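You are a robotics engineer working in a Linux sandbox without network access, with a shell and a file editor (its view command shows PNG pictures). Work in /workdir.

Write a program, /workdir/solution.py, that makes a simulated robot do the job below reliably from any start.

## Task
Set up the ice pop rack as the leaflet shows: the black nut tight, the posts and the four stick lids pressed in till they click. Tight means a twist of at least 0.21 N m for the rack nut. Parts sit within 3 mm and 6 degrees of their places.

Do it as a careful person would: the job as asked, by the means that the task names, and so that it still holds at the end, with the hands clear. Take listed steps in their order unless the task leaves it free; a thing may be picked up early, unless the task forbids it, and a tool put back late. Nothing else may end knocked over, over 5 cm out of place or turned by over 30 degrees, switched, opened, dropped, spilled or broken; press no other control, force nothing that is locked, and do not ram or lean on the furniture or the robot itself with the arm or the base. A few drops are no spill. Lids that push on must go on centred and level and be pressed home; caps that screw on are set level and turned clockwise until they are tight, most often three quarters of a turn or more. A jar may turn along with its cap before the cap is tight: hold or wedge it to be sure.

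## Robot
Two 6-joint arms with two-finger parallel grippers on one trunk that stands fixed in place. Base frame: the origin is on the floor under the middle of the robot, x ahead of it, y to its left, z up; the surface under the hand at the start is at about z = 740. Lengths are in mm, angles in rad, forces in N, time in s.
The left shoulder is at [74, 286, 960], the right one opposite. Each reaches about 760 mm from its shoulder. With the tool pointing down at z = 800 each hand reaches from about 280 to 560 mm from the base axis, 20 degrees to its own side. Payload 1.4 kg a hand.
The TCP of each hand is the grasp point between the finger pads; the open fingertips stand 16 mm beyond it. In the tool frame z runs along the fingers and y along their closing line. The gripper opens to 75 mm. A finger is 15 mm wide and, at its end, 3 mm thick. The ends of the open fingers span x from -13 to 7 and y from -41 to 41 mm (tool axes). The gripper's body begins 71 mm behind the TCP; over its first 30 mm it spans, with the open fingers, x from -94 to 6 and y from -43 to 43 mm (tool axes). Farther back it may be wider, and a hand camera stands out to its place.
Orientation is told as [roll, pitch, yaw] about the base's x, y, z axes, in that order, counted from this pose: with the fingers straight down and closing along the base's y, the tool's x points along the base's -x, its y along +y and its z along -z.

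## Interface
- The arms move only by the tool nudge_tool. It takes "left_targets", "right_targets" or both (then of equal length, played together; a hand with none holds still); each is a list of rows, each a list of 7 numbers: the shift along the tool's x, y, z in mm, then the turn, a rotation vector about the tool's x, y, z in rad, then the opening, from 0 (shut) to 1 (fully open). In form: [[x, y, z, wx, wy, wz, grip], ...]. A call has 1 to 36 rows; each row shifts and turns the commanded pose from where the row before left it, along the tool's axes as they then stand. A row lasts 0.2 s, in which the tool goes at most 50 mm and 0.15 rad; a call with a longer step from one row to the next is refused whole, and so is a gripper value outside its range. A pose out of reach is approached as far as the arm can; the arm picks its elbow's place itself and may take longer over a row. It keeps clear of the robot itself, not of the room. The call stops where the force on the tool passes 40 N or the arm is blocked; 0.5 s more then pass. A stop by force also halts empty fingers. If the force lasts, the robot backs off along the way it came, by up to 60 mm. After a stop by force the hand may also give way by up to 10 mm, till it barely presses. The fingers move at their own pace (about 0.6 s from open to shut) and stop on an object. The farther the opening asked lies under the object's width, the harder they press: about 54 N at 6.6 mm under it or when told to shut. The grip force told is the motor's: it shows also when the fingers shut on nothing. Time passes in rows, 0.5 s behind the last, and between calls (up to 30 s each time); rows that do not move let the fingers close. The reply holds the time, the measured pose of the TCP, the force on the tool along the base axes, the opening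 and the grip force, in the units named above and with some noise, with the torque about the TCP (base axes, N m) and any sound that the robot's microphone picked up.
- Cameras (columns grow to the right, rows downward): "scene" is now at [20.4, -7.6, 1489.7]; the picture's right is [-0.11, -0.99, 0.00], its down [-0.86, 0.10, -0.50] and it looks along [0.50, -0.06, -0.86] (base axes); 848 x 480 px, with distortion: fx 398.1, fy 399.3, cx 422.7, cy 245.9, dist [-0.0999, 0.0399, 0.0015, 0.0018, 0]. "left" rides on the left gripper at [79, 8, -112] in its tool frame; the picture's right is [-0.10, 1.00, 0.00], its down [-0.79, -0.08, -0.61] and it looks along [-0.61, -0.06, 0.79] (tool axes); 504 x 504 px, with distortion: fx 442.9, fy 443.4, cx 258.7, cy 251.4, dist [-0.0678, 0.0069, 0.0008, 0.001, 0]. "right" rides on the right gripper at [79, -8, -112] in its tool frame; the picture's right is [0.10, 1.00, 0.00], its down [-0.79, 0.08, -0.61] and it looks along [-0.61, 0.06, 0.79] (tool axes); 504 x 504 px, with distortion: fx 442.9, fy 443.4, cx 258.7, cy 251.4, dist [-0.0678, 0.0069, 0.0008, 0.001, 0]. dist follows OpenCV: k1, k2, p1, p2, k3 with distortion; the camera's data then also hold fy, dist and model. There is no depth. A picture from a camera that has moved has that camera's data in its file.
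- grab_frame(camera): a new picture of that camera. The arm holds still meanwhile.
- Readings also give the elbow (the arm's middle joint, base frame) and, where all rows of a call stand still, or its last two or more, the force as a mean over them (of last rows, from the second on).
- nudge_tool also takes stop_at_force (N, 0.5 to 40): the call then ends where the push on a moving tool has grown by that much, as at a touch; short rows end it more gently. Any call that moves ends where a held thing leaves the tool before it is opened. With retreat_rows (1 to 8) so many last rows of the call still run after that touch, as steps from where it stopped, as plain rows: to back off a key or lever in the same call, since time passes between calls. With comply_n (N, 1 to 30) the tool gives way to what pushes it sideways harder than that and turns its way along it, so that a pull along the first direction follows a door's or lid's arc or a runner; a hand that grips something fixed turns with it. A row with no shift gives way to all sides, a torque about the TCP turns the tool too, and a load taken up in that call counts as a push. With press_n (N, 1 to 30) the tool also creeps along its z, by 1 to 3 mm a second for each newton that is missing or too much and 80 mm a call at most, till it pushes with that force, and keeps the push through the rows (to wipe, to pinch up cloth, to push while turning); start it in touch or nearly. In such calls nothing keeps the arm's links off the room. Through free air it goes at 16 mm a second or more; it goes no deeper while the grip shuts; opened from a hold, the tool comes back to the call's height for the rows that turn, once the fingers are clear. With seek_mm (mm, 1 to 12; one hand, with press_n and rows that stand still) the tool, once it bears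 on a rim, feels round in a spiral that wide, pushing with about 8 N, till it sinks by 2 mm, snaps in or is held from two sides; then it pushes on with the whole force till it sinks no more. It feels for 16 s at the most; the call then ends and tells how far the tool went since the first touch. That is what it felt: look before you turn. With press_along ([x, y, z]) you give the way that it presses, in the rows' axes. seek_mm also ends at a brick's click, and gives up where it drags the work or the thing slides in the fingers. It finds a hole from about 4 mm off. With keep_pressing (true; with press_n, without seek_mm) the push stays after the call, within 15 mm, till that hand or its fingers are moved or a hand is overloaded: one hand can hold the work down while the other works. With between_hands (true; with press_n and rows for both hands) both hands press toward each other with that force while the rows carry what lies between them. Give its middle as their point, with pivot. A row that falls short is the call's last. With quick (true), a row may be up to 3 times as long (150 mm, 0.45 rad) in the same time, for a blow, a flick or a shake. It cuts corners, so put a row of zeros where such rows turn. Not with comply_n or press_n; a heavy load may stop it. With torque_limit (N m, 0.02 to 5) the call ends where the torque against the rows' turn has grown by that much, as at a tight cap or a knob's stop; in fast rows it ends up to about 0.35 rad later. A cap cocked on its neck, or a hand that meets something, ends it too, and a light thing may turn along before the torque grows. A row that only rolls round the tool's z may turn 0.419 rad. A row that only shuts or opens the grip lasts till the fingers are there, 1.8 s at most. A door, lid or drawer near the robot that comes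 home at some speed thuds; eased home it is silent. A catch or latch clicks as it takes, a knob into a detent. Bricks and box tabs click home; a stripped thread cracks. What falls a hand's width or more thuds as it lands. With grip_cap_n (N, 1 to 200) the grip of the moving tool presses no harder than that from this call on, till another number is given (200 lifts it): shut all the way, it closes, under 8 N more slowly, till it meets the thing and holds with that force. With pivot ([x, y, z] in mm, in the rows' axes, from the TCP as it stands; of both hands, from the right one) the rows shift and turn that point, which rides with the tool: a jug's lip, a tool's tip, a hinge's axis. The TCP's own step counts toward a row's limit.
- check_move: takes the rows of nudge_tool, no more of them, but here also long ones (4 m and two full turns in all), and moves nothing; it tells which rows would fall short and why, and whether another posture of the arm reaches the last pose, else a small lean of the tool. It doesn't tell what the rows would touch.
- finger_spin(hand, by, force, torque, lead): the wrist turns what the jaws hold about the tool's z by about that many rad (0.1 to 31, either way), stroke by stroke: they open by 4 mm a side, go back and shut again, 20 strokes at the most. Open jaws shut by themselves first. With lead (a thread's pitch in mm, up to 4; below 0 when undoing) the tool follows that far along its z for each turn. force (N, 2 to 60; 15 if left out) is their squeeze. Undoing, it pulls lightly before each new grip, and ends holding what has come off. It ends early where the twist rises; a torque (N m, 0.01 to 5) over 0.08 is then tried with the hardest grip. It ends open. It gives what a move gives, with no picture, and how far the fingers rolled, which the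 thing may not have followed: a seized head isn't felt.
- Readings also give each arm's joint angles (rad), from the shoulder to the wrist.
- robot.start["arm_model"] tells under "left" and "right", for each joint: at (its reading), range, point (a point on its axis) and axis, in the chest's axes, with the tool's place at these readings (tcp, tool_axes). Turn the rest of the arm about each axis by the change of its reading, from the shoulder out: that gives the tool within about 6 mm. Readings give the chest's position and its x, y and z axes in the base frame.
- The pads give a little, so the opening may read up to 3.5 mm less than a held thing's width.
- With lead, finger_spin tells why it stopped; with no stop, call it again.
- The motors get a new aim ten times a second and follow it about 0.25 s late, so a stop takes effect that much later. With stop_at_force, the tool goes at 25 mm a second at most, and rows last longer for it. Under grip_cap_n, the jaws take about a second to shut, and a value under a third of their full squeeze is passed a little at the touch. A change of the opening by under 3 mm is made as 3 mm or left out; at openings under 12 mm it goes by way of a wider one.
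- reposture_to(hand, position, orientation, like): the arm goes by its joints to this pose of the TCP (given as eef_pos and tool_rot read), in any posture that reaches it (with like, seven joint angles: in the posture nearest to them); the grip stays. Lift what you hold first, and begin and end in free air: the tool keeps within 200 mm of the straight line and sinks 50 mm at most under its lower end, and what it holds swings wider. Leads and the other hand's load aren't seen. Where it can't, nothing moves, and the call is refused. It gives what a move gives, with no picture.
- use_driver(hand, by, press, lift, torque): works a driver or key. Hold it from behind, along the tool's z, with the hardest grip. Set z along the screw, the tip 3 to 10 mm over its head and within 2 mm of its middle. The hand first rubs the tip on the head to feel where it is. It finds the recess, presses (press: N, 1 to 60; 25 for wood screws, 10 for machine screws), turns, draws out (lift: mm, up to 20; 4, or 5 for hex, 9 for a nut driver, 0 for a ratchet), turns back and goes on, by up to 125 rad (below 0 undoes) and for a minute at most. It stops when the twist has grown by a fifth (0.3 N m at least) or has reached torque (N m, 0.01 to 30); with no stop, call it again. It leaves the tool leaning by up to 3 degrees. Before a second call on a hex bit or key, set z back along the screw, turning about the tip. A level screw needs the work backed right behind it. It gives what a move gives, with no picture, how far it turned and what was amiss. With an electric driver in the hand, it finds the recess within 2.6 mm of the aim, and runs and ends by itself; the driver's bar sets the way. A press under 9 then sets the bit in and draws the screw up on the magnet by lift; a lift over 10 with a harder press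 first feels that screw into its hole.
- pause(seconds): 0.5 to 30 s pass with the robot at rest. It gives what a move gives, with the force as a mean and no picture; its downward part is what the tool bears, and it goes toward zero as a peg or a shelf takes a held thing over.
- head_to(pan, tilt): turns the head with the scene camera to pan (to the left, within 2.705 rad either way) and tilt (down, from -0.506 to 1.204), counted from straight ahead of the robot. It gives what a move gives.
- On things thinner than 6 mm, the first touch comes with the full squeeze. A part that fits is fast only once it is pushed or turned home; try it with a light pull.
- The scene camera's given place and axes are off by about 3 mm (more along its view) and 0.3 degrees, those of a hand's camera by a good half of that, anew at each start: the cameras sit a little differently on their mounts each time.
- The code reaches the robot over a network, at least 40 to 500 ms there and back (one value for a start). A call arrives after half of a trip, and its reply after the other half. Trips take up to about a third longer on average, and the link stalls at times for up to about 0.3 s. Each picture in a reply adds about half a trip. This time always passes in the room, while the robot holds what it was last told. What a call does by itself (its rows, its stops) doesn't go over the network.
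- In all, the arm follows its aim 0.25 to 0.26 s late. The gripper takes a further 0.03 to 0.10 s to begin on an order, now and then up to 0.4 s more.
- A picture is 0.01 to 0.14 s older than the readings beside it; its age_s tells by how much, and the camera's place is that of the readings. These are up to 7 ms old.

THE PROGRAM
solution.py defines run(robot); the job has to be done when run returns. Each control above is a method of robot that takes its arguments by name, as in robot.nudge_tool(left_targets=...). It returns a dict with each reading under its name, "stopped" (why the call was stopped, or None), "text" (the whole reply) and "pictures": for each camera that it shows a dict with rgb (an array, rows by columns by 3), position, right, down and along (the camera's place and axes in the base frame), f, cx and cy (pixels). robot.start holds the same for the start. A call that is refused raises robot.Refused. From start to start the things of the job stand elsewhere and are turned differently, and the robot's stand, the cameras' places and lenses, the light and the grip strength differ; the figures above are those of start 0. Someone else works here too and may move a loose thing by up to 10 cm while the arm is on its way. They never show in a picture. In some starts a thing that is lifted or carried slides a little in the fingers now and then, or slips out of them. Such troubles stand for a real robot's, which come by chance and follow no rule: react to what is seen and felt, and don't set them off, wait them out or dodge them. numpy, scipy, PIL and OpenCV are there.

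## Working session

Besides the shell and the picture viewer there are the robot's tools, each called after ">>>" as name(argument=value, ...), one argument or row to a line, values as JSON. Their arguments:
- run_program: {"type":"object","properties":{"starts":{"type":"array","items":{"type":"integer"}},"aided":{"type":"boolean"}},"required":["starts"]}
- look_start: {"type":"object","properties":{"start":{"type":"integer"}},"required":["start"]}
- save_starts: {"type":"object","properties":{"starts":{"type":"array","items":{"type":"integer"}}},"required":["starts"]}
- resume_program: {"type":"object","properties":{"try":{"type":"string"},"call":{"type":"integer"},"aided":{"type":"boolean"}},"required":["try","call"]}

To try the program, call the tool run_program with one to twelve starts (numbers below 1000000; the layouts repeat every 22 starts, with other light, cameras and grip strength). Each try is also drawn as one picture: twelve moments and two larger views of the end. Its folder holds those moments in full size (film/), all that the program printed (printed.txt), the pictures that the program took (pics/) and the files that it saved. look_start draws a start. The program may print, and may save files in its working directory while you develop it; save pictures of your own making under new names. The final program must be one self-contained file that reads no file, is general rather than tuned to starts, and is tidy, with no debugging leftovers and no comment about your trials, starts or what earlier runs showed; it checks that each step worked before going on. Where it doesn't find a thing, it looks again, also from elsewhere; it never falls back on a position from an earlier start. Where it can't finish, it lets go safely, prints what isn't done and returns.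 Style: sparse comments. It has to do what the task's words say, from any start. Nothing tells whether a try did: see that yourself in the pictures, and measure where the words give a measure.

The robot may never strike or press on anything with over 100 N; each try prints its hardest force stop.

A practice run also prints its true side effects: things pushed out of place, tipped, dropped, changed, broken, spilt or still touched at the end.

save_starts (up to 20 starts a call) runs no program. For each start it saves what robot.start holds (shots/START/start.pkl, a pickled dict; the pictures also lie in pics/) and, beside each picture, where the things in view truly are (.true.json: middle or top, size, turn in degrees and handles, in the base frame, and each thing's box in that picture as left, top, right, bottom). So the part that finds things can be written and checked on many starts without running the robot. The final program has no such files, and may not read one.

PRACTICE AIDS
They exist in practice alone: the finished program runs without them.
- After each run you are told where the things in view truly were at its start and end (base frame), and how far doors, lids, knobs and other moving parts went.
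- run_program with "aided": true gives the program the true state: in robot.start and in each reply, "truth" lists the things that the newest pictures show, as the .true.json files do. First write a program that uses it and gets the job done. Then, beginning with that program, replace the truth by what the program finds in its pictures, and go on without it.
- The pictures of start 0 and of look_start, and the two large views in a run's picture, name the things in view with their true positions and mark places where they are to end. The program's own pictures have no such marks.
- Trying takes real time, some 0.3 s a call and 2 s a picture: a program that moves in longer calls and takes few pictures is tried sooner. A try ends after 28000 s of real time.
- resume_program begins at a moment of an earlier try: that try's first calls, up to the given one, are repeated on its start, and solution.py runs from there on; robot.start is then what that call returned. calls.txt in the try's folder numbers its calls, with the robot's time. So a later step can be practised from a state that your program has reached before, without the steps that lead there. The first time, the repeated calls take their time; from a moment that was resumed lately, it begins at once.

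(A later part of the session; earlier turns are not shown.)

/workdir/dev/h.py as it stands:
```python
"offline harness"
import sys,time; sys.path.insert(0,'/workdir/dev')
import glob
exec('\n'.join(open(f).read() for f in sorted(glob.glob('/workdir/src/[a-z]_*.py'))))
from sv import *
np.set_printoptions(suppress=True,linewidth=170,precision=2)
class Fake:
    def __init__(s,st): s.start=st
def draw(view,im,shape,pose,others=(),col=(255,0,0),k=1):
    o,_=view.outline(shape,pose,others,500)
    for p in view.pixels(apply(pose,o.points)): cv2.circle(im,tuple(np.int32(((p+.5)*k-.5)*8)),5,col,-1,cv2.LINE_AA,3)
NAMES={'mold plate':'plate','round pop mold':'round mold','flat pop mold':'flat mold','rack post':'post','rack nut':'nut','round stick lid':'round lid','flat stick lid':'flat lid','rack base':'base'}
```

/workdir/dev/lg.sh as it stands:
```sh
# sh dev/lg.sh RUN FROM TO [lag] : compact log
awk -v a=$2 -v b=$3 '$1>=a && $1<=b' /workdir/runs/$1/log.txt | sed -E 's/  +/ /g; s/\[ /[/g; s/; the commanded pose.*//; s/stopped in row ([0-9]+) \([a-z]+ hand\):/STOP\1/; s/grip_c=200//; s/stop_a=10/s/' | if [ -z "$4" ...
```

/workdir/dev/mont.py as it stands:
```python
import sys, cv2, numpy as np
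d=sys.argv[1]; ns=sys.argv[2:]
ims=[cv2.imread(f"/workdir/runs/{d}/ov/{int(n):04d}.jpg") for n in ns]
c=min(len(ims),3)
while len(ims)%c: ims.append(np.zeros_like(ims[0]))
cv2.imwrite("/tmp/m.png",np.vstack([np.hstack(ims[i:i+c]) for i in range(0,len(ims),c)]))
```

```bash
cd /workdir; W=190 sh dev/lg.sh 020_start28 185 300; ls runs/020_start28/ov | awk -F. '$1>170 && $1<900' | tr '\n' ' '
```

```text
185 413.4 - l 6 at [406.3 424.9 782.3] F [-0.9 0. 0. ] Tz 0.02 w 42.8 
186 414.6 - l 1 at [406.8 426.9 782.8] F [-0.2 -0.6 0.5] Tz 0.00 w 42.8 
187 416.7 - l 6 at [406.2 431.3 762.2] F [-0.8 -0.6 0.5] Tz -0.01 w 42.8 s 
188 418.0 - l 1 at [406.7 431. 762.3] F [0.7 1. 2.5] Tz 0.03 w 28.1  
189 419.8 - l 4 at [405.2 431.8 784.8] F [0.1 -1. -1.2] Tz 0.02 w 28.1 held [405.3 432.4 762.5] 
190 419.8 look 0.6s round mold 0.59 d0.5; nut 0.87 d0.9;
190 419.8 J.put nut[405.2 432.8 772.5] l0 left w29 pitch10 skew0 cost0.0
191 423.4 ## FORCED DROP nut row 6 of 20 [462.1 323.3 829. ] 
192 424.9 - l 1 at [461.9 322.8 841.3] F [0.1 -0.9 -0.2] Tz 0.01 w 0.0 held [461.9 323.3 818.1]  
192 424.9 !! SETBACK the left arm was stopped: forced drop
192 424.9 J.let_go left
192 424.9 W.lose nut[462. 323.4 829.1] l1
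193 426.4 - l 1 at [461. 322.3 840.9] F [-0.7 0.7 -0.2] Tz 0.00 w 13.9  
193 426.4 J.install nut
193 426.4 J.scan (37, 3) 2
194 430.0 - l 13 at [319.9 379.8 1009.8] F [0.9 1.6 0.7] Tz -0.01 w 75.0 
195 430.0 look 0.2s mold board 0.72 d1.7; flat mold 0.77 d2.0; flat mold 0.76 d2.5; round mold 0.82 d1.7;
196 434.8 - l 15 at [314.2 225.5 1006.6] F [-1.3 -0.4 -1.2] Tz 0.01 w 75.0 
197 434.8 look 0.3s base 0.69 d0.8; mold board 0.76 d1.0; flat mold 0.79 d1.4; flat mold 0.79 d1.5; round mold 0.67 d1.0;
197 434.8 identified nut[421.8 419.4 751. ] l0 [-0. 0. 100.]
197 434.8 J.pick nut[421.8 419.4 751. ] l0 left w29 pitch20 skew0 cost0.1
198 439.7 - l 11 at [400.4 410.4 820.2] F [-0.9 0.3 0. ] Tz 0.00 w 75.0 
199 439.7 look 0.4s flat mold 0.85 d1.6; round mold 0.74 d1.4; nut 0.78 d4.1;
200 442.1 - l 1 at [401.1 409.2 820. ] F [-0.3 0. 0.4] Tz -0.05 w 43.0  
201 444.2 - l 6 at [414.2 414.4 780.2] F [-1.1 -0.4 1.1] Tz -0.02 w 43.0 
202 445.3 - l 1 at [414.7 414.8 781.4] F [-0.3 -1.1 0.1] Tz 0.03 w 43.0 
203 447.5 - l 6 at [419.6 417.8 763.1] F [-0.4 -0.3 1. ] Tz -0.01 w 43.0 s 
204 448.8 - l 1 at [421.4 418.4 763.4] F [-0.7 -1. 1. ] Tz -0.04 w 28.1  
205 450.5 - l 4 at [420.9 418.2 787.3] F [-1. -0.7 -0.9] Tz -0.01 w 28.1 held [422.5 418.9 763.9] 
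206 450.5 look 0.9s round mold 0.68 d0.7; nut 0.71 d1.8;
206 450.5 J.put nut[422.3 419.4 773.3] l0 left w29 pitch20 skew0 cost0.1
207 456.7 - l 19 at [418.1 3.6 888.7] F [-2.9 1.4 -1.4] Tz -0.02 w 28.1 held [418.7 2.5 863.6] 
207 456.7 J.lower left base[418.2 1.4 840.1] l0
208 456.7 regained round lid [-1.9 -2.3 5.8] was 0.19
208 456.7 look 1.1s base 0.76 d0.7; lid board 0.67 d1.1; flat lid 0.70 d1.5; round lid 0.65 d2.1; nut 0.70 d0.4; round lid 0.80 d5.9;
209 460.1 - l 4 at [417.1 3.5 872.3] F [0.4 -1.3 0.6] Tz 0.00 w 28.1 held [417.7 2.3 847. ] 
210 461.2 - l 1 at [417.6 2.3 875.1] F [0.2 0. -1.4] Tz -0.02 w 28.1 held [418.2 1. 849.8] 
211 463.1 - l 5 at [416.9 1.9 868.4] F [-0.6 0.4 6.9] Tz -0.02 w 28.1 held [417.5 0.7 843.1] s 
212 464.3 - l 1 at [417. 1.9 868.4] F [-0.3 0.2 6.5] Tz 0.03 w 28.1 held [417.6 0.7 843.1] s 
213 465.8 - l 3 at [417.5 1.6 869.2] F [-1.8 1.2 0.1] Tz 0.03 w 28.1 held [418.2 0.4 843.9] 
214 467.5 - l 4 at [421.8 3. 869.2] F [-2.1 0.6 0.3] Tz 0.03 w 28.1 held [422.3 1.8 843.9] 
215 469.4 - l 5 at [415.9 0.2 869.4] F [1.2 -0.1 1.6] Tz -0.02 w 28.1 held [417. -1.3 844.1] 
216 471.1 - l 4 at [417.5 1.4 870. ] F [-0.9 0.2 -0.2] Tz 0.00 w 28.1 held [418.3 0.1 844.7] 
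217 471.1 look 0.8s base 0.76 d0.3; lid board 0.72 d1.0; flat lid 0.74 d1.2; round lid 0.65 d0.9; round lid 0.79 d0.9; nut 0.70 d0.2;
218 474.1 - l 3 at [417.7 2.6 874. ] F [0.5 -0.1 -1.1] Tz -0.04 w 28.1 held [418.3 1.2 848.5] 
219 475.4 - l 1 at [418.6 4.3 873.9] F [2.1 -0.6 0.5] Tz 0.01 w 28.1 held [419.2 2.9 848.4] 
220 476.5 - l 1 at [417.9 3.6 873.7] F [-1.9 2. -1.1] Tz 0.00 w 28.1 held [418.7 2.3 848.2] 
221 477.6 - l 1 at [419. 4.4 874. ] F [1.8 -0.7 0.2] Tz 0.01 w 28.1 held [419.8 2.9 848.5] 
222 479.3 - l 4 at [417.6 3.1 868.6] F [0.1 1.1 4.8] Tz -0.01 w 28.1 held [418.3 1.6 843.1] s 
223 480.5 - l 1 at [417.6 3.1 868.6] F [-0.4 0.2 4.3] Tz 0.00 w 28.1 held [418.3 1.6 843.1] s 
224 482.0 - l 3 at [417.2 2.5 869.5] F [-0.1 0.3 0.2] Tz 0.00 w 28.1 held [417.9 1. 844.1] 
225 483.7 - l 4 at [423.2 2.9 871.4] F [-0.5 0.7 0.2] Tz 0.00 w 28.1 held [423.9 1.4 846. ] 
226 485.7 - l 5 at [412.1 1.2 871.2] F [0.6 -0.3 0. ] Tz -0.03 w 28.1 held [412.7 -0.2 845.8] 
227 487.4 - l 4 at [416.4 1.6 872.6] F [-0.5 0.2 0. ] Tz -0.02 w 28.1 held [417.1 0.1 847.2] 
228 488.5 - l 1 at [416.8 3.7 872.4] F [1.8 -0.7 -0.6] Tz 0.00 w 28.1 held [417.5 2.2 846.9] 
229 489.6 - l 1 at [415. 3.7 874.8] F [-1. 1.9 -0.1] Tz 0.01 w 28.1 held [415.7 2.2 849.3] 
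230 491.5 - l 5 at [414.9 2.9 868.6] F [-2.2 1.1 3.6] Tz 0.01 w 28.1 held [415.5 1.6 843.1] s 
231 492.6 - l 1 at [414.9 2.9 868.7] F [-1.9 1.1 3.7] Tz -0.01 w 28.1 held [415.5 1.6 843.2] s 
232 494.1 - l 3 at [415.1 2.7 869.7] F [-0.2 -0.3 -0.3] Tz 0.02 w 28.1 held [415.7 1.4 844.2] 
233 495.9 - l 4 at [420.8 2.7 870.9] F [0.7 -0.7 -0.4] Tz 0.02 w 28.1 held [421.5 1.3 845.4] 
234 497.8 - l 5 at [410.7 2.2 869.9] F [1.2 -0.5 1.4] Tz 0.00 w 28.1 held [411.3 0.9 844.4] 
235 499.5 - l 4 at [415.2 2.5 870.5] F [-0.9 0.2 0.3] Tz 0.03 w 28.1 held [415.9 1.3 845. ] 
236 501.1 - l 3 at [419.5 1.7 874.4] F [-1.6 0.7 0.3] Tz 0.04 w 28.1 held [420.2 0.4 848.9] 
237 502.3 - l 1 at [417.6 1.8 873.6] F [2.5 -1.4 0.5] Tz 0.02 w 28.1 held [418.3 0.3 848.2] 
238 503.5 - l 1 at [418.2 1. 874.4] F [-1.8 0.1 0.2] Tz 0.01 w 28.1 held [419. -0.5 849. ] 
239 505.4 - l 5 at [418.2 1.4 868.2] F [-3.1 0.9 3.7] Tz 0.01 w 28.1 held [419. -0.2 842.8] s 
240 506.5 - l 1 at [418.4 1.3 868.4] F [-0.7 1.5 5. ] Tz 0.02 w 28.1 held [419.2 -0.2 843. ] s 
241 507.6 - l 1 at [417.8 1.3 869.8] F [-0.7 0.3 0. ] Tz 0.01 w 28.1 held [418.6 -0.2 844.4] 
242 509.4 - l 4 at [425.1 2.1 870.4] F [-1.8 1.5 -0.8] Tz 0.03 w 28.1 held [426. 0.6 845. ] 
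243 511.3 - l 5 at [414.7 -0.1 869.8] F [1.5 -0.5 1.3] Tz -0.05 w 28.1 held [415.7 -1.6 844.4] 
244 513.0 - l 4 at [418.3 1.1 871.2] F [-0.7 1.5 -0.4] Tz 0.00 w 28.1 held [419.2 -0.4 845.8] 
245 514.6 - l 3 at [417.9 5.7 873.2] F [0. -0.8 0.3] Tz -0.02 w 28.1 held [418.6 4.2 847.7] 
246 515.7 - l 1 at [417.4 5.2 873.9] F [-0.8 -1.1 -1.3] Tz -0.01 w 28.1 held [418.1 3.8 848.4] 
247 517.4 - l 4 at [415.8 4.9 866. ] F [-1.2 0.6 -0.9] Tz 0.02 w 28.1 held [416.5 3.4 840.5] s 
248 518.8 - l 1 at [415.1 4.5 866.3] F [-1.1 -0.1 -0.4] Tz 0.03 w 28.1 held [415.7 3.1 840.8] 
249 520.4 - l 4 at [418.2 6. 867.8] F [-2.3 0.4 0.7] Tz -0.01 w 28.1 held [418.6 4.8 842.4] 
250 522.4 - l 5 at [413.9 3.8 866.7] F [2.4 -0.4 -0.2] Tz 0.02 w 28.1 held [415. 2.4 841.2] 
251 524.4 - l 4 at [416. 4.8 867.9] F [1.1 -2.6 -0.5] Tz 0.01 w 28.1 held [416.8 3.5 842.4] 
252 525.5 - l 1 at [416.4 3.8 869.8] F [-1.6 0.6 0.3] Tz -0.03 w 28.1 held [417.2 2.6 844.3] 
253 527.1 - l 1 at [415.3 4.5 868.3] F [1. -0.4 -0.2] Tz -0.02 w 37.0 held [416.1 3.2 842.9]  
254 529.2 - l 6 at [410.6 23.5 925.5] F [-0.9 -0.3 -0.6] Tz 0.03 w 37.0 
254 529.2 J.screw nut[418. 1.5 851.1] l0
255 534.2 - l 19 at [405.8 -10.9 921.9] F [2.4 -1.8 0. ] Tz 0.00 w 75.0 
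256 534.2 look 0.4s base 0.64 d1.5; flat mold 0.81 d1.2; nut 0.77 d7.6;
257 536.6 - l 1 at [406. -10.3 922. ] F [-0.5 0.1 -1.3] Tz 0.03 w 46.0  
258 538.9 - l 7 at [414.8 -0.9 863.9] F [1.4 -0.6 0.5] Tz 0.05 w 46.0 
259 540.0 - l 1 at [417.1 -1.2 864. ] F [-1.9 1.5 -0.1] Tz -0.03 w 46.0 
260 542.9 - l 1 at [417.4 -0.7 864.1] F [-0.4 -1. -0.9] Tz -0.03 w 28.6 grip_c=8 
261 548.0 - l 21 at [420.4 4. 862.4] F [2.5 -1.5 2.3] Tz 0.03 w 28.6 torque=0.15 
262 549.4 - l 1 at [420.3 4. 861.8] F [-0.9 0.8 0.2] Tz -0.01 w 45.8  
263 554.7 - l 21 at [416. 0.2 863.9] F [-1.2 1. -1. ] Tz -0.04 w 45.8 
264 556.3 - l 3 at [416.6 0.2 863. ] F [-2.7 2.6 0.6] Tz -0.01 w 45.8 
265 558.8 - l 1 at [416.9 0.2 863.1] F [0.8 -1.2 2.4] Tz -0.02 w 29.1 grip_c=8 
266 563.9 - l 21 at [419.7 3.1 861.8] F [-2.5 1.8 1.2] Tz 0.01 w 29.1 torque=0.15 
267 565.2 - l 1 at [419.9 3.3 861.6] F [0.5 0. -0.2] Tz 0.01 w 46.0  
268 570.5 - l 21 at [417.3 -1.5 863.9] F [-1.7 2.4 0.1] Tz 0.03 w 46.0 
269 572.0 - l 3 at [415.8 0.2 861.8] F [-1.1 1.6 -0.8] Tz 0.01 w 46.0 
270 573.1 - l 1 at [416.6 -0.5 863.5] F [0.9 -1.5 -0.1] Tz 0.01 w 46.0 
271 575.9 - l 1 at [417. -0.7 864.4] F [-0.3 0. 0.6] Tz 0.01 w 28.5 grip_c=8 
272 581.2 - l 21 at [419.6 3.4 862.7] F [1.6 -1.3 1.9] Tz 0.01 w 28.6 torque=0.15 
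273 582.5 - l 1 at [420.1 3.1 863. ] F [1.2 -0.7 -0.6] Tz 0.00 w 45.6  
274 587.7 - l 21 at [416.5 -0.4 862.8] F [-2.1 0.9 -0.6] Tz -0.03 w 45.6 
275 589.2 - l 3 at [416.4 -0.2 862.7] F [0.1 0.5 -1. ] Tz -0.03 w 45.6 
276 592.0 - l 1 at [416.8 -0.1 862.7] F [-0.5 0. 0.9] Tz 0.01 w 29.2 grip_c=8 
277 597.2 - l 21 at [418.9 2.6 861.3] F [2.1 -0.4 0.4] Tz 0.00 w 29.5 torque=0.15 
278 598.5 - l 1 at [418.5 2.5 860.7] F [-0.3 -1.3 0.9] Tz 0.01 w 46.5  
279 603.7 - l 21 at [416.3 -0.8 862.3] F [-2.6 2.6 0.5] Tz 0.00 w 46.5 
280 605.2 - l 3 at [416.4 -0.8 862.1] F [-0.6 1.3 -1.1] Tz -0.02 w 46.5 
281 607.5 - l 1 at [416.4 -0.8 862.2] F [0.6 -0.2 1.2] Tz -0.01 w 28.6 grip_c=8 
282 613.0 - l 21 at [419.6 2.7 861.1] F [-1. 0.1 0.1] Tz -0.01 w 28.6 torque=0.15 
283 614.4 - l 1 at [419.1 2.4 860.8] F [-0.3 0.2 -0.4] Tz -0.01 w 45.8  
284 619.6 - l 21 at [416.2 -1.4 861.7] F [-2.8 2.2 0.2] Tz -0.02 w 45.8 
285 621.1 - l 3 at [416.3 -0.8 860.3] F [2. -2.1 -0.7] Tz 0.02 w 45.8 
286 623.9 - l 1 at [417.3 -0.6 861.5] F [-0.7 0.4 -0.1] Tz -0.01 w 29.5 grip_c=8 
287 629.1 - l 21 at [419.7 3.8 861. ] F [-1.3 0.7 -0.6] Tz 0.03 w 29.5 torque=0.15 
288 630.4 - l 1 at [418.3 3.8 860.2] F [-0.5 0.1 -0.9] Tz -0.01 w 45.4  
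289 635.6 - l 21 at [416.9 -1.2 862.3] F [1.2 -0.3 0.9] Tz 0.01 w 45.4 
290 637.2 - l 3 at [416. -0.4 860.9] F [-0.8 0.7 0.1] Tz -0.01 w 45.4 
291 639.8 - l 1 at [416.7 -1. 861.7] F [1.3 -2.1 3.1] Tz -0.01 w 28.6 grip_c=8 
292 645.7 - l 21 at [420.4 3.4 860.2] F [-1.1 2.1 2. ] Tz 0.07 w 28.6 torque=0.15 
293 647.0 - l 1 at [418.5 3.9 858. ] F [-0.5 0. -0.3] Tz -0.03 w 45.6  
294 652.2 - l 21 at [416.8 -0.3 860.1] F [-1.3 1.4 -0.5] Tz 0.00 w 45.6 
295 653.7 - l 3 at [415.6 -0.5 859.2] F [-1.7 0.7 0. ] Tz 0.03 w 45.6 
296 656.0 - l 1 at [416.1 -0.6 859.6] F [-0.9 -0.4 -0.1] Tz -0.02 w 29.5 grip_c=8 
297 661.2 - l 21 at [418.8 2.8 860. ] F [1.7 -0.8 0. ] Tz 0.00 w 29.5 torque=0.15 
298 662.5 - l 1 at [418.9 2.7 859.8] F [0.8 -0.4 0.1] Tz 0.02 w 45.4  
299 667.6 - l 21 at [415.9 -0.6 861.2] F [-2.8 1.6 -0.5] Tz -0.06 w 45.4 
300 669.2 - l 3 at [416.7 -0.7 859.3] F [-2.3 2.2 -0.8] Tz 0.02 w 45.4 
0181.jpg 0183.jpg 0190.jpg 0195.jpg 0197.jpg 0199.jpg 0206.jpg 0208.jpg 0217.jpg 0256.jpg 0513.jpg 0782.jpg 0784.jpg 0786.jpg 0788.jpg 0790.jpg 0792.jpg 0794.jpg 0797.jpg 0799.jpg 0801.jpg 0803.jpg 0805.jpg 0808.jpg 0810.jpg 0812.jpg 0814.jpg 0816.jpg 0818.jpg 0821.jpg 0823.jpg 0825.jpg 0827.jpg 0829.jpg 0831.jpg 0834.jpg 
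```

```bash
cd /workdir; python dev/mont.py 020_start28 190 199 206 208 217 256; ls runs/020_start28/pics | sed -n 1,3p;  ls runs/020_start28/ | head -30; cat dev/rv.py
```

```text
000_left.json
000_left.png
000_right.json
calls.txt
film
film.png
lk
log.txt
ov
pics
printed.txt
solution.py
state_0026.pkl
state_0067.pkl
state_0135.pkl
state_0181.pkl
state_0805.pkl
state_0831.pkl
state_2342.pkl
"rebuild views of a run: job = load(run, state); v = view(job, run, call)"
from h import *
import json, re, os, pickle
def picmap(run):
    calls=[int(l.split()[0]) for l in open(f'/workdir/runs/{run}/calls.txt') if 'grab_frame' in l]
    files=sorted(f for f in glob.glob(f'/workdir/runs/{run}/pics/*.png') if '/000_' not in f)
    assert len(calls)==len(files),(len(calls),len(files))
    return dict(zip(calls,files))
def picture(f):
    p=json.load(open(f[:-3]+'json')); p['rgb']=cv2.imread(f)[...,::-1].copy(); return p
def width(run,call,name):
    w=75.
    for l in open(f'/workdir/runs/{run}/log.txt'):
        m=re.match(r'\s*(\d+) +\S+ +- (.) .* w ([\d.]+)',l)
        if m and int(m[1])<call and m[2]==name[0]: w=float(m[3])
    return w
def load(run,call,pre='state'):
    st=pickle.load(open(f'/workdir/runs/{run}/{pre}_{call:04d}.pkl','rb'))
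    start={'pictures':{n:picture(f'/workdir/runs/{run}/pics/000_{n}.png') for n in ('left','right')}}
    for n in ('left','right'): start.update({n+'_eef_pos':[300,0,950],n+'_tool_rot':[0,0,0],n+'_ft_force':[0,0,0],n+'_torque':[0,0,0],n+'_grip_width':75})
    job=Job(Fake(start)); w=job.world
    for a,d in zip(w.arms,st['arms']): a.__dict__.update(d)
    w.covariance,w.seated,w.lost=np.float64(st['cov']),st['seated'],st['lost']
    if 'scenery' in st: w.scenery=np.float32(st['scenery'])+740
    w.things=[Thing(*t[:3]) for t in st['things']]
    for t,rec in zip(w.things,st['things']):
        if len(rec)>3 and rec[3]: t.holder=w.arms[rec[3]=='right']; t.holder.held=t
    if w.things: w.rack.shape=rack_shape(w.seated)
    return job
def view(job,run,call):
    f=picmap(run)[call]; p=picture(f); arm=job.world.arms['right' in f]
    arm.pose=camera_pose(p)@inv(arm.lens_mount@twist(np.mean(arm.lens_offsets,0))); arm.q=solve(arm.side,arm.pose); arm.width=width(run,call,arm.name)
    v=View(arm,p); v.rgb=p['rgb']; v.call=call; job.world.attend(v); return v
def show(items,path='/tmp/m.png',cols=3):
    ims=[]
    for v,poses in items:
        im=v.rgb[:400].copy()
        for k,(shape,pose) in enumerate(poses): draw(v,im,shape,pose,col=[(255,0,0),(0,0,255),(0,200,0),(255,255,0)][k%4])
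        cv2.putText(im,str(v.call),(5,392),0,.8,(255,255,0),2); ims.append(im)
    sheet(ims,min(cols,len(ims)),path)
def at(run,call):
    "the world just before the look at this call, and its view"
    job=load(run,call,'lk/look'); return job.world,view(job,run,call)
def crop(v,poses,box,k=3):
    x0,y0,x1,y1=box; im=cv2.resize(v.rgb,None,fx=k,fy=k,interpolation=cv2.INTER_CUBIC)
    for n,(shape,pose) in enumerate(poses): draw(v,im,shape,pose,col=[(255,0,0),(0,0,255),(255,255,0)][n%3],k=k)
    return im[y0*k:y1*k,x0*k:x1*k]
```

View /tmp/m.png

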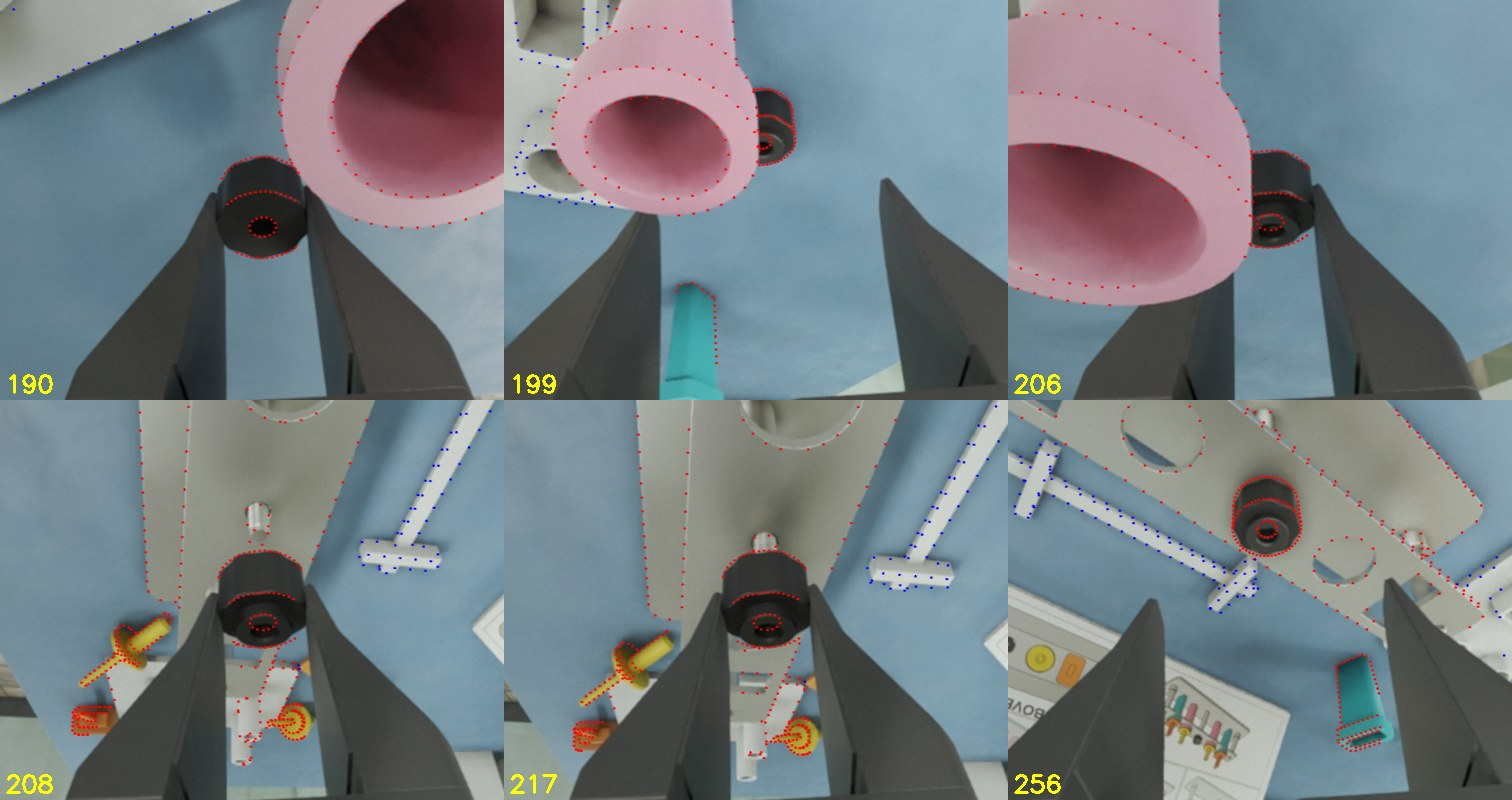

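```bash
cd /workdir; cat src/e_view.py
```

```text
# ---------------------------------------------------------------- pictures

RAIL_TINT = np.array([1.0, 1.012, 0.988], np.float32)
RAIL_ROW = 374
# Range of hue, and least saturation in shade and in glare.
HUES = {"table": (196, 230, 0.14, 0.08), "teal": (160, 196, 0.33, 0.12), "pink": (305, 360, 0.15, 0.1),
        "orange": (8, 42, 0.35, 0.15), "yellow": (42, 72, 0.35, 0.15)}

# score judges a fit mostly by the contour; rank counts all edges alike and tells fits of one thing apart.
Fit = namedtuple("Fit", "pose information score rank share", defaults=(np.zeros((6, 6)), 0.0, 0.0, 0.0))
Blob = namedtuple("Blob", "view centre point merit")


def project(lens, points):
    k1, k2, p1, p2 = lens["dist"][:4]
    depth = np.maximum(points[..., Z], 1)
    x, y = np.clip(points[..., X] / depth, -1.5, 1.5), np.clip(points[..., Y] / depth, -1.5, 1.5)
    r = x * x + y * y
    gain = 1 + r * (k1 + k2 * r)
    return np.stack([lens["f"] * (x * gain + 2 * p1 * x * y + p2 * (r + 2 * x * x)) + lens["cx"],
                     lens["fy"] * (y * gain + p1 * (r + 2 * y * y) + 2 * p2 * x * y) + lens["cy"]], -1)


def lookup(image, uv):
    h, w = image.shape[:2]
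    return image[np.clip(uv[..., 1] + 0.5, 0, h - 1).astype(int), np.clip(uv[..., 0] + 0.5, 0, w - 1).astype(int)]


def resample(image, uv):
    return cv2.remap(image, np.float32(uv), None, cv2.INTER_LINEAR)


def blur(image, sigma):
    return cv2.GaussianBlur(np.float32(image), (0, 0), sigma)


def grow(mask, pixels):
    kernel = cv2.getStructuringElement(cv2.MORPH_ELLIPSE, (2 * abs(pixels) + 1,) * 2)
    return (cv2.dilate if pixels > 0 else cv2.erode)(np.uint8(mask), kernel, borderValue=0) > 0


def fill(size, hulls):
    mask = np.zeros(size, np.uint8)
    for hull in np.int32(hulls * 8):
        cv2.fillConvexPoly(mask, cv2.convexHull(hull), 1, shift=3)
    return mask > 0


def clear_pixels(arm, width, border):
    """Where the gripper does not block its own camera."""
    fingers = np.array([[(x, s * (width / 2 + y), z) for z, back, t in FINGER for x in (8, back) for y in (0, t)]
                        for s in BOTH])
    clear = ~fill(arm.lens["rgb"].shape[:2], project(arm.lens, apply(inv(arm.eye()), fingers)))
    clear[RAIL_ROW:] = False
    return grow(clear, -border)


def nudged(shape, pose, v):
    """The pose shifted and turned by v about the shape's middle, along the axes that it is given in."""
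    return about(apply(pose, shape.middle), twist(v)) @ pose


def offset(shape, a, b):
    """The nudge that leads from a to b."""
    return np.r_[apply(b, shape.middle) - apply(a, shape.middle), untwist(b @ inv(a))[3:]]


class View:
    """A picture of a hand camera: its colours, its edges, and the fitting of shapes to them."""

    def __init__(self, arm, picture):
        self.arm, self.q = arm, arm.q
        self.used = {}
        self.clear = clear_pixels(arm, arm.width, 6)
        rgb = np.float32(picture["rgb"]) / 255
        rail = rgb[RAIL_ROW + 66:, 150:400].mean((0, 1))
        rgb = blur(np.minimum(rgb * RAIL_TINT * rail.mean() / rail, 1), 0.7)
        hue, saturation, value = cv2.split(cv2.cvtColor(rgb, cv2.COLOR_RGB2HSV))
        hue += (hue < 90) * np.interp(value, (0.55, 0.75), (11, 0))  # shade makes yellow look orange
        self.tints = {name: (hue > low) & (hue <= high) & (saturation > np.interp(value, (0.6, 0.9), least))
                      for name, (low, high, *least) in HUES.items()}
        self.tints["grey"] = ~np.any(list(self.tints.values()), 0)
        self.tints["solid"] = ~self.tints["table"]
        self.tints["teal"] &= value > 0.15  # the floor of a mold is nearly black
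        lit = self.tints["table"] & self.clear
        sums = [cv2.blur(np.float32(lit * a), (81, 81)) for a in (value, 1)]
        shade = value * (sums[1] + 0.03) / (sums[0] + 0.03 * np.median(value[self.clear]))
        self.tints["black"] = saturation < np.interp(shade, (0.45, 0.6, 0.85, 0.87), (0.45, 0.25, 0.15, 0))
        lab = cv2.cvtColor(rgb, cv2.COLOR_RGB2Lab)
        self.lightness = blur(lab[..., 0], 0.7)
        gx, gy = (cv2.Scharr(lab, -1, dx, 1 - dx, scale=1 / 32) for dx in (1, 0))
        doubled = np.dstack([(gx * gx - gy * gy).sum(-1), 2 * (gx * gy).sum(-1)])
        self.edges = doubled / np.sqrt(norm(doubled, axis=-1, keepdims=True) + 1e-6)
        self.refresh()

    def refresh(self):
        self.camera = self.arm.tool(self.q) @ self.arm.eye()
        self.eye, self.into = self.camera[:3, 3], inv(self.camera)

    def pixels(self, points):
        return project(self.arm.lens, apply(self.into, points))

    def ray(self, uv):
        lens = self.arm.lens
        matrix = np.array([[lens["f"], 0, lens["cx"]], [0, lens["fy"], lens["cy"]], [0, 0, 1]])
        flat = cv2.undistortPoints(np.float64([[uv]]), matrix, np.float64(lens["dist"]))
        return self.camera[:3, :3] @ np.r_[flat.ravel(), 1]

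    def silhouette(self, shape, pose):
        return fill(self.clear.shape, self.pixels(apply(pose, shape.hulls)))

    def outline(self, shape, pose, others, count):
        """The visible part of the outline in the shape's frame, and its share of the whole."""
        eye = apply(inv(pose), self.eye)
        step = 14 * min(shape.radius / norm(eye - shape.middle), 0.35) / count
        outline = shape.outline(eye, max(2.5 / self.arm.lens["f"], step))
        own = ~shape.hides(outline.points, eye)
        points = apply(pose, outline.points)
        seen = own & lookup(self.clear, self.pixels(points))
        for other, at in others:
            seen[seen] = ~other.hides(apply(inv(at), points[seen]), apply(inv(at), self.eye))
        return Outline(*[a[seen] for a in outline]), outline.weights[seen].sum() / (outline.weights[own].sum() + 1e-6)

    def trace(self, shape, pose, outline):
        """Pixels of the outline, its outward normals, and how a nudge moves it along them."""
        points = apply(pose, outline.points)
        uv = self.pixels(points)
        slopes = (self.pixels(points[:, None] + 0.01 * np.eye(3)) - uv[:, None]) / 0.01
        normals = unit(np.einsum("nk,nkj->nj", outline.tangents @ pose[:3, :3].T, slopes))[:, ::-1] * [1, -1]
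        normals *= np.sign(((uv - self.pixels(apply(pose, outline.middles))) * normals).sum(-1, keepdims=True))
        rates = np.einsum("nkj,nj->nk", slopes, normals)
        return uv, normals, np.c_[rates, np.cross(points - apply(pose, shape.middle), rates)]

    def nearest_edges(self, uv, normals, tint, reach):
        """How far along each normal the likeliest edge lies, and how good it is."""
        steps = np.arange(-int(reach) - 2, int(reach) + 3, 0.7)
        lines = uv[:, None] + steps[:, None] * normals[:, None]
        doubled = np.c_[normals[:, 0] ** 2 - normals[:, 1] ** 2, 2 * normals.prod(1)]
        strength = np.maximum(np.einsum("nsk,nk->ns", resample(self.edges, lines), doubled), 0)
        before, peak, after = strength[:, :-2], strength[:, 1:-1], strength[:, 2:]
        quality = (peak >= before) * (peak > after) * peak**2 / (peak**2 + 2) * lookup(self.clear, lines[:, 1:-1])
        inside = lines[:, 1:-1] - 1.7 * normals[:, None]
        sheen = np.interp(self.camera[Z, Z], (-0.8, -0.55), (0, 0.8))  # seen at a slant, any top may glare grey
        quality *= np.clip(lookup(self.tints[tint], inside) + sheen * lookup(self.tints["grey"], inside), 0.3, 1)
        best = np.arange(len(uv)), (quality * peak**0.3 * np.exp(-(steps[1:-1] / reach) ** 2)).argmax(1)
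        fine = 0.35 * (after - before)[best] / np.maximum((2 * peak - before - after)[best], 1e-6)
        return steps[1:-1][best[1]] + np.clip(fine, -0.4, 0.4), quality[best]

    def refine(self, shape, tint, pose, expected, covariance, others, reach):
        """Fits the shape's outline to the edges, starting at pose. A seventh unknown swells the outline."""
        roughness = shape.roughness * self.arm.lens["f"] / norm(apply(pose, shape.middle) - self.eye)
        prior = np.linalg.inv(block_diag(covariance, 0.1 + 0.15 * roughness**2))
        reaches = np.r_[np.geomspace(max(reach, 2.5), 2.5, 2 + int(reach**0.7)), 2]
        for k, reach in enumerate(reaches):
            if k % 3 == 0 or k == len(reaches) - 1:
                outline, share = self.outline(shape, pose, others, 260)
            if len(outline.points) < 12:
                return Fit(pose)
            uv, normals, rates = self.trace(shape, pose, outline)
            errors, quality = self.nearest_edges(uv, normals, tint, reach)
            rates, lag = np.c_[rates, np.ones(len(uv))], np.r_[offset(shape, expected, pose), 0]
            scale, step = np.hypot(0.25 * reach, roughness), np.zeros(7)
            for _ in range(4):
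                weights = outline.weights * quality / (1 + ((errors - rates @ step) / scale) ** 2)
                weights *= min(1, 60 / len(weights)) / scale**2
                information = rates.T @ (weights[:, None] * rates)
                step = np.linalg.solve(information + prior, rates.T @ (weights * errors) - prior @ lag)
            pose = nudged(shape, pose, step[:6])
        information = (information - np.outer(information[6], information[6]) / (information + prior)[6, 6])[:6, :6]
        hits = quality * np.exp(-((errors - rates @ step) / (2.2 * scale)) ** 2)
        inner = lookup(self.silhouette(shape, pose), uv + 2.5 * normals) & ~outline.holes
        score = np.average(hits, weights=np.where(inner, 0.3 * outline.weights, 1))
        if shape is SHAPES["post"]:
            score = max(score, (score + self.grain(pose)) / 2)
        spilt = lookup(self.tints[tint], uv + 3.5 * normals) & ~inner & ~outline.holes & (tint in HUES)
        return Fit(pose, information, score, np.average(hits * (1 - spilt), weights=np.maximum(outline.weights, 1)), share)

    def grain(self, pose):
        """How strongly the picture is streaked along a post, as bare steel is."""
        across = unit(np.cross(pose[:3, Z], pose[:3, 3] - self.eye))
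        uv = self.pixels(apply(pose, np.outer(np.linspace(14, 75, 16), [0, 0, 1]))[:, None]
                         + np.outer(np.linspace(-8, 8, 12), across))
        du, dv = unit(uv[-1, 6] - uv[0, 6])
        edges = resample(self.edges, uv)[lookup(self.clear, uv)]
        strength = norm(edges, axis=1)
        return (edges @ [dv * dv - du * du, -2 * du * dv] * strength / (strength**2 + 0.5)).sum() / (len(edges) + 10)

    def candidates(self, shape, tint, expected, covariance, outline, spread, rng):
        """A few poses, drawn from a wide prior and bred over ever sharper edges, that suit the picture."""
        uv, normals, rates = self.trace(shape, expected, outline)
        doubled = np.c_[normals[:, 0] ** 2 - normals[:, 1] ** 2, 2 * normals.prod(1)] * outline.weights[:, None]
        field = self.edges / (norm(self.edges, axis=-1, keepdims=True) + 3) * self.clear[..., None]
        root, inside = np.linalg.cholesky(covariance), self.tints[tint] & self.clear
        draws, width = np.zeros((1, 6)), 1.2
        for sigma in np.geomspace(max(spread / 5, 2), 1.5, 3):
            draws = np.vstack([draws, draws[rng.integers(len(draws), size=700)] + width * rng.normal(size=(700, 6))])
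            at = self.pixels(apply(nudged(shape, expected, draws @ root.T), outline.points))
            match = (lookup(blur(field, sigma) * (1 + sigma), at) * doubled).sum(-1)
            match = np.minimum(match, 1) * (0.4 + lookup(blur(inside, sigma), at - 1.5 * sigma * normals))
            draws = draws[np.argsort(0.002 * (draws**2).sum(1) - match.mean(1))[:24]]
            width = min(1.3 * sigma / spread, 0.5)
        picks = []
        for v in draws @ root.T:
            if all(np.abs(rates @ (v - other)).mean() > 2.5 for other in picks):
                picks.append(v)
        return nudged(shape, expected, np.array(picks[:3]))

    def locate(self, shape, tint, expected, covariance, others, rng):
        """The best fit near the expected pose."""
        outline, share = self.outline(shape, expected, others, 110)
        if len(outline.points) < 8:
            return Fit(expected)
        rates = self.trace(shape, expected, outline)[2]
        spread = np.sqrt(np.einsum("ni,ij,nj->n", rates, covariance, rates).mean())
        fits = [self.refine(shape, tint, expected, expected, covariance, others, min(2 + 2 * spread, 12))]
        if spread > 2 and fits[0].score < 0.8:
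            fits += [self.refine(shape, tint, pose, expected, covariance, others, 4)
                     for pose in self.candidates(shape, tint, expected, covariance, outline, spread, rng)]
        return max(fits, key=lambda fit: fit.rank * min(1, fit.share / share + 0.2))

    def from_above(self, cells, height):
        """The pixels that show cells at a height, and which of them are seen well."""
        points = np.dstack([cells, np.full(cells.shape[:2], height)])
        uv, rays = self.pixels(points), points - self.eye
        return uv, lookup(self.clear, uv) & (rays[..., Z] < -0.45 * norm(rays, axis=-1))

    def ground(self):
        """The table seen from above: 1 where something covers it, -1 where it is bare, else 0."""
        uv, seen = self.from_above(CELLS[::2, ::2], TABLE + BOARD)
        return np.float32((1.0 * lookup(self.tints["grey"], uv) - lookup(self.tints["table"], uv)) * seen)

    def grain_map(self, mask, height):
        """The directions of the edges as seen from above, with their angles doubled."""
        uv, seen = self.from_above(CELLS, height)
        gx, gy = np.gradient(resample(self.lightness, uv))
        grain = np.dstack([gy * gy - gx * gx, -2 * gx * gy])
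        return grain * (seen & lookup(mask, uv))[..., None] / (norm(grain, axis=-1, keepdims=True) + 5), seen

    def along_ray(self, pose, heights):
        """The pose, moved along the line of sight to these heights."""
        ray = pose[:3, 3] - self.eye
        return shift(*np.outer(ray / ray[Z], heights - pose[Z, 3])) @ pose

    def lying(self, streak, floor):
        """Poses of a post that would show as a streak along x: low or high, and either way round."""
        heights, ends = lattice([9, 13, 20], BOTH)
        return self.along_ray(streak, floor + heights) @ spin(Y, ends * np.pi / 2) @ shift(*-SHAPES["post"].middle)

    def on_end(self, shoulder, floor):
        """The pose of an upright post that would show its shoulder there."""
        return self.along_ray(shoulder, np.array([floor + 78])) @ shift(z=-78)

    def blobs(self, kind, mask):
        """Patches of mask of about the size of a part."""
        mask = np.uint8(grow(grow(mask & self.clear, -1), 1))
        _, labels, stats, centres = cv2.connectedComponentsWithStats(mask)
        girth, blocked = np.ptp(SHAPES[kind].corners, axis=0), ~grow(self.clear, -3)
        for k in np.nonzero(stats[1:, cv2.CC_STAT_AREA] > 70)[0] + 1:
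            ray = self.ray(centres[k])
            depth = (TABLE + 25 - self.eye[Z]) / min(ray[Z], -1e-3)
            area = stats[k, cv2.CC_STAT_AREA] * (depth / self.arm.lens["f"]) ** 2
            if ray[Z] < -0.5 * norm(ray) and 0.35 * girth[X] * girth[Y] < area < 2.8 * girth[Y] * girth[Z]:
                cut = (blocked & (labels == k)).sum() / np.sqrt(stats[k, cv2.CC_STAT_AREA])
                yield Blob(self, centres[k], self.eye + ray * depth, 200 / depth - cut)

    def guesses(self, kind, centre, mask, seen, tumbled, floor):
        """The poses of a part on a floor whose silhouettes cover the mask best, near a pixel."""
        shape, ray, poses = SHAPES[kind], self.ray(centre), attitudes(kind, tumbled).copy()
        middles = apply(poses, shape.middle)
        depths = np.maximum((floor + middles[:, Z:] - self.eye[Z]) / ray[Z], 80)
        poses[:, :3, 3] += self.eye + depths * ray - middles
        hulls = self.pixels(apply(poses, shape.corners)).reshape(len(poses), -1, 2 * RING, 2) - centre
        zoom = 40 / np.abs(hulls).max()
        warp = np.c_[zoom * np.eye(2), 76 - zoom * centre]
        evidence = cv2.warpAffine(np.float32((2.0 * grow(mask, 1) - 1) * seen), warp, (153, 153))
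        matches = []
        for pose, hull, depth in zip(poses, hulls, depths):
            inside = fill((89, 89), zoom * hull + 44)
            template = np.float32(1.4 * inside - 0.4 * grow(inside, 4))
            _, match, _, at = cv2.minMaxLoc(cv2.matchTemplate(evidence, template, cv2.TM_CCORR))
            matches.append(match / np.abs(template).sum())
            pose[:3, 3] += depth * (self.ray(centre + (np.array(at) - 32) / zoom) - ray)
        order = np.argsort(matches)[::-1]
        by_rest = order[np.unique(poses[order, Z, :3].round(2), axis=0, return_index=True)[1]]
        return [poses[k] for k in order if matches[k] > max(0.35, 0.72 * max(matches)) and k in (*order[:3], *by_rest)]


def peaks(matches, turns, cells):
    """The best places in maps of a match, one map for each turn: (match, pose), best first."""
    best, which = np.max(matches, 0), np.argmax(matches, 0)
    tops = np.argwhere((best == cv2.dilate(best, np.ones((15, 15)))) & (best > 0.15))
    found = [(best[i, j], shift(*cells[i, j]) @ spin(Z, turns[which[i, j]])) for i, j in tops]
    return sorted(found, key=lambda item: -item[0])


def traces(grain, points, tangents, every, count=45):
    """Where a pattern of edges, in count headings, matches a grain map best, on a grid of every so many cells."""
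    grain, turns, matches = blur(grain, 0.5 * every)[::every, ::every], np.arange(count) * np.pi / count, []
    half = int(norm(points, axis=1).max() / (every * CELL)) + 1
    for turn in turns:
        template, angles = np.zeros((2, 2 * half + 1, 2 * half + 1)), 2 * (np.arctan2(tangents[:, Y], tangents[:, X]) + turn)
        i, j = np.int32(apply(spin(Z, turn), points)[:, :2].T / (every * CELL) + half + 0.5)
        np.add.at(template, (slice(None), i, j), np.array([np.cos(angles), np.sin(angles)]) / len(points))
        matches.append(sum(cv2.filter2D(grain[..., k], -1, template[k]) for k in (0, 1)))
    return peaks(matches, turns, CELLS[::every, ::every])


def footprints(kind, ground):
    """Where the outline of a flat thing matches the ground map best: (match, pose)."""
    a, b = SHAPES[kind].blocks[0].section[:2]
    cells = np.mgrid[-44:45, -44:45].transpose(1, 2, 0) * 2 * CELL
    turns = np.arange(0, np.pi, rad(4)) - np.pi
    matches = []
    for turn in turns:
        beyond = (np.abs(cells @ spin(Z, turn)[:2, :2]) - (a, b)).max(-1)
        inside, around = beyond < 0, (beyond > 0) & (beyond < 22)
        matches.append(cv2.filter2D(ground, -1, np.float32(inside / inside.sum() - around / around.sum()) / 2,
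                                    borderType=cv2.BORDER_CONSTANT))
    height = TABLE + (REST if kind == "plate" else 0)
    return [(match, shift(z=height) @ pose) for match, pose in peaks(matches, turns, CELLS[::2, ::2])[:3] if match > 0.3]
```

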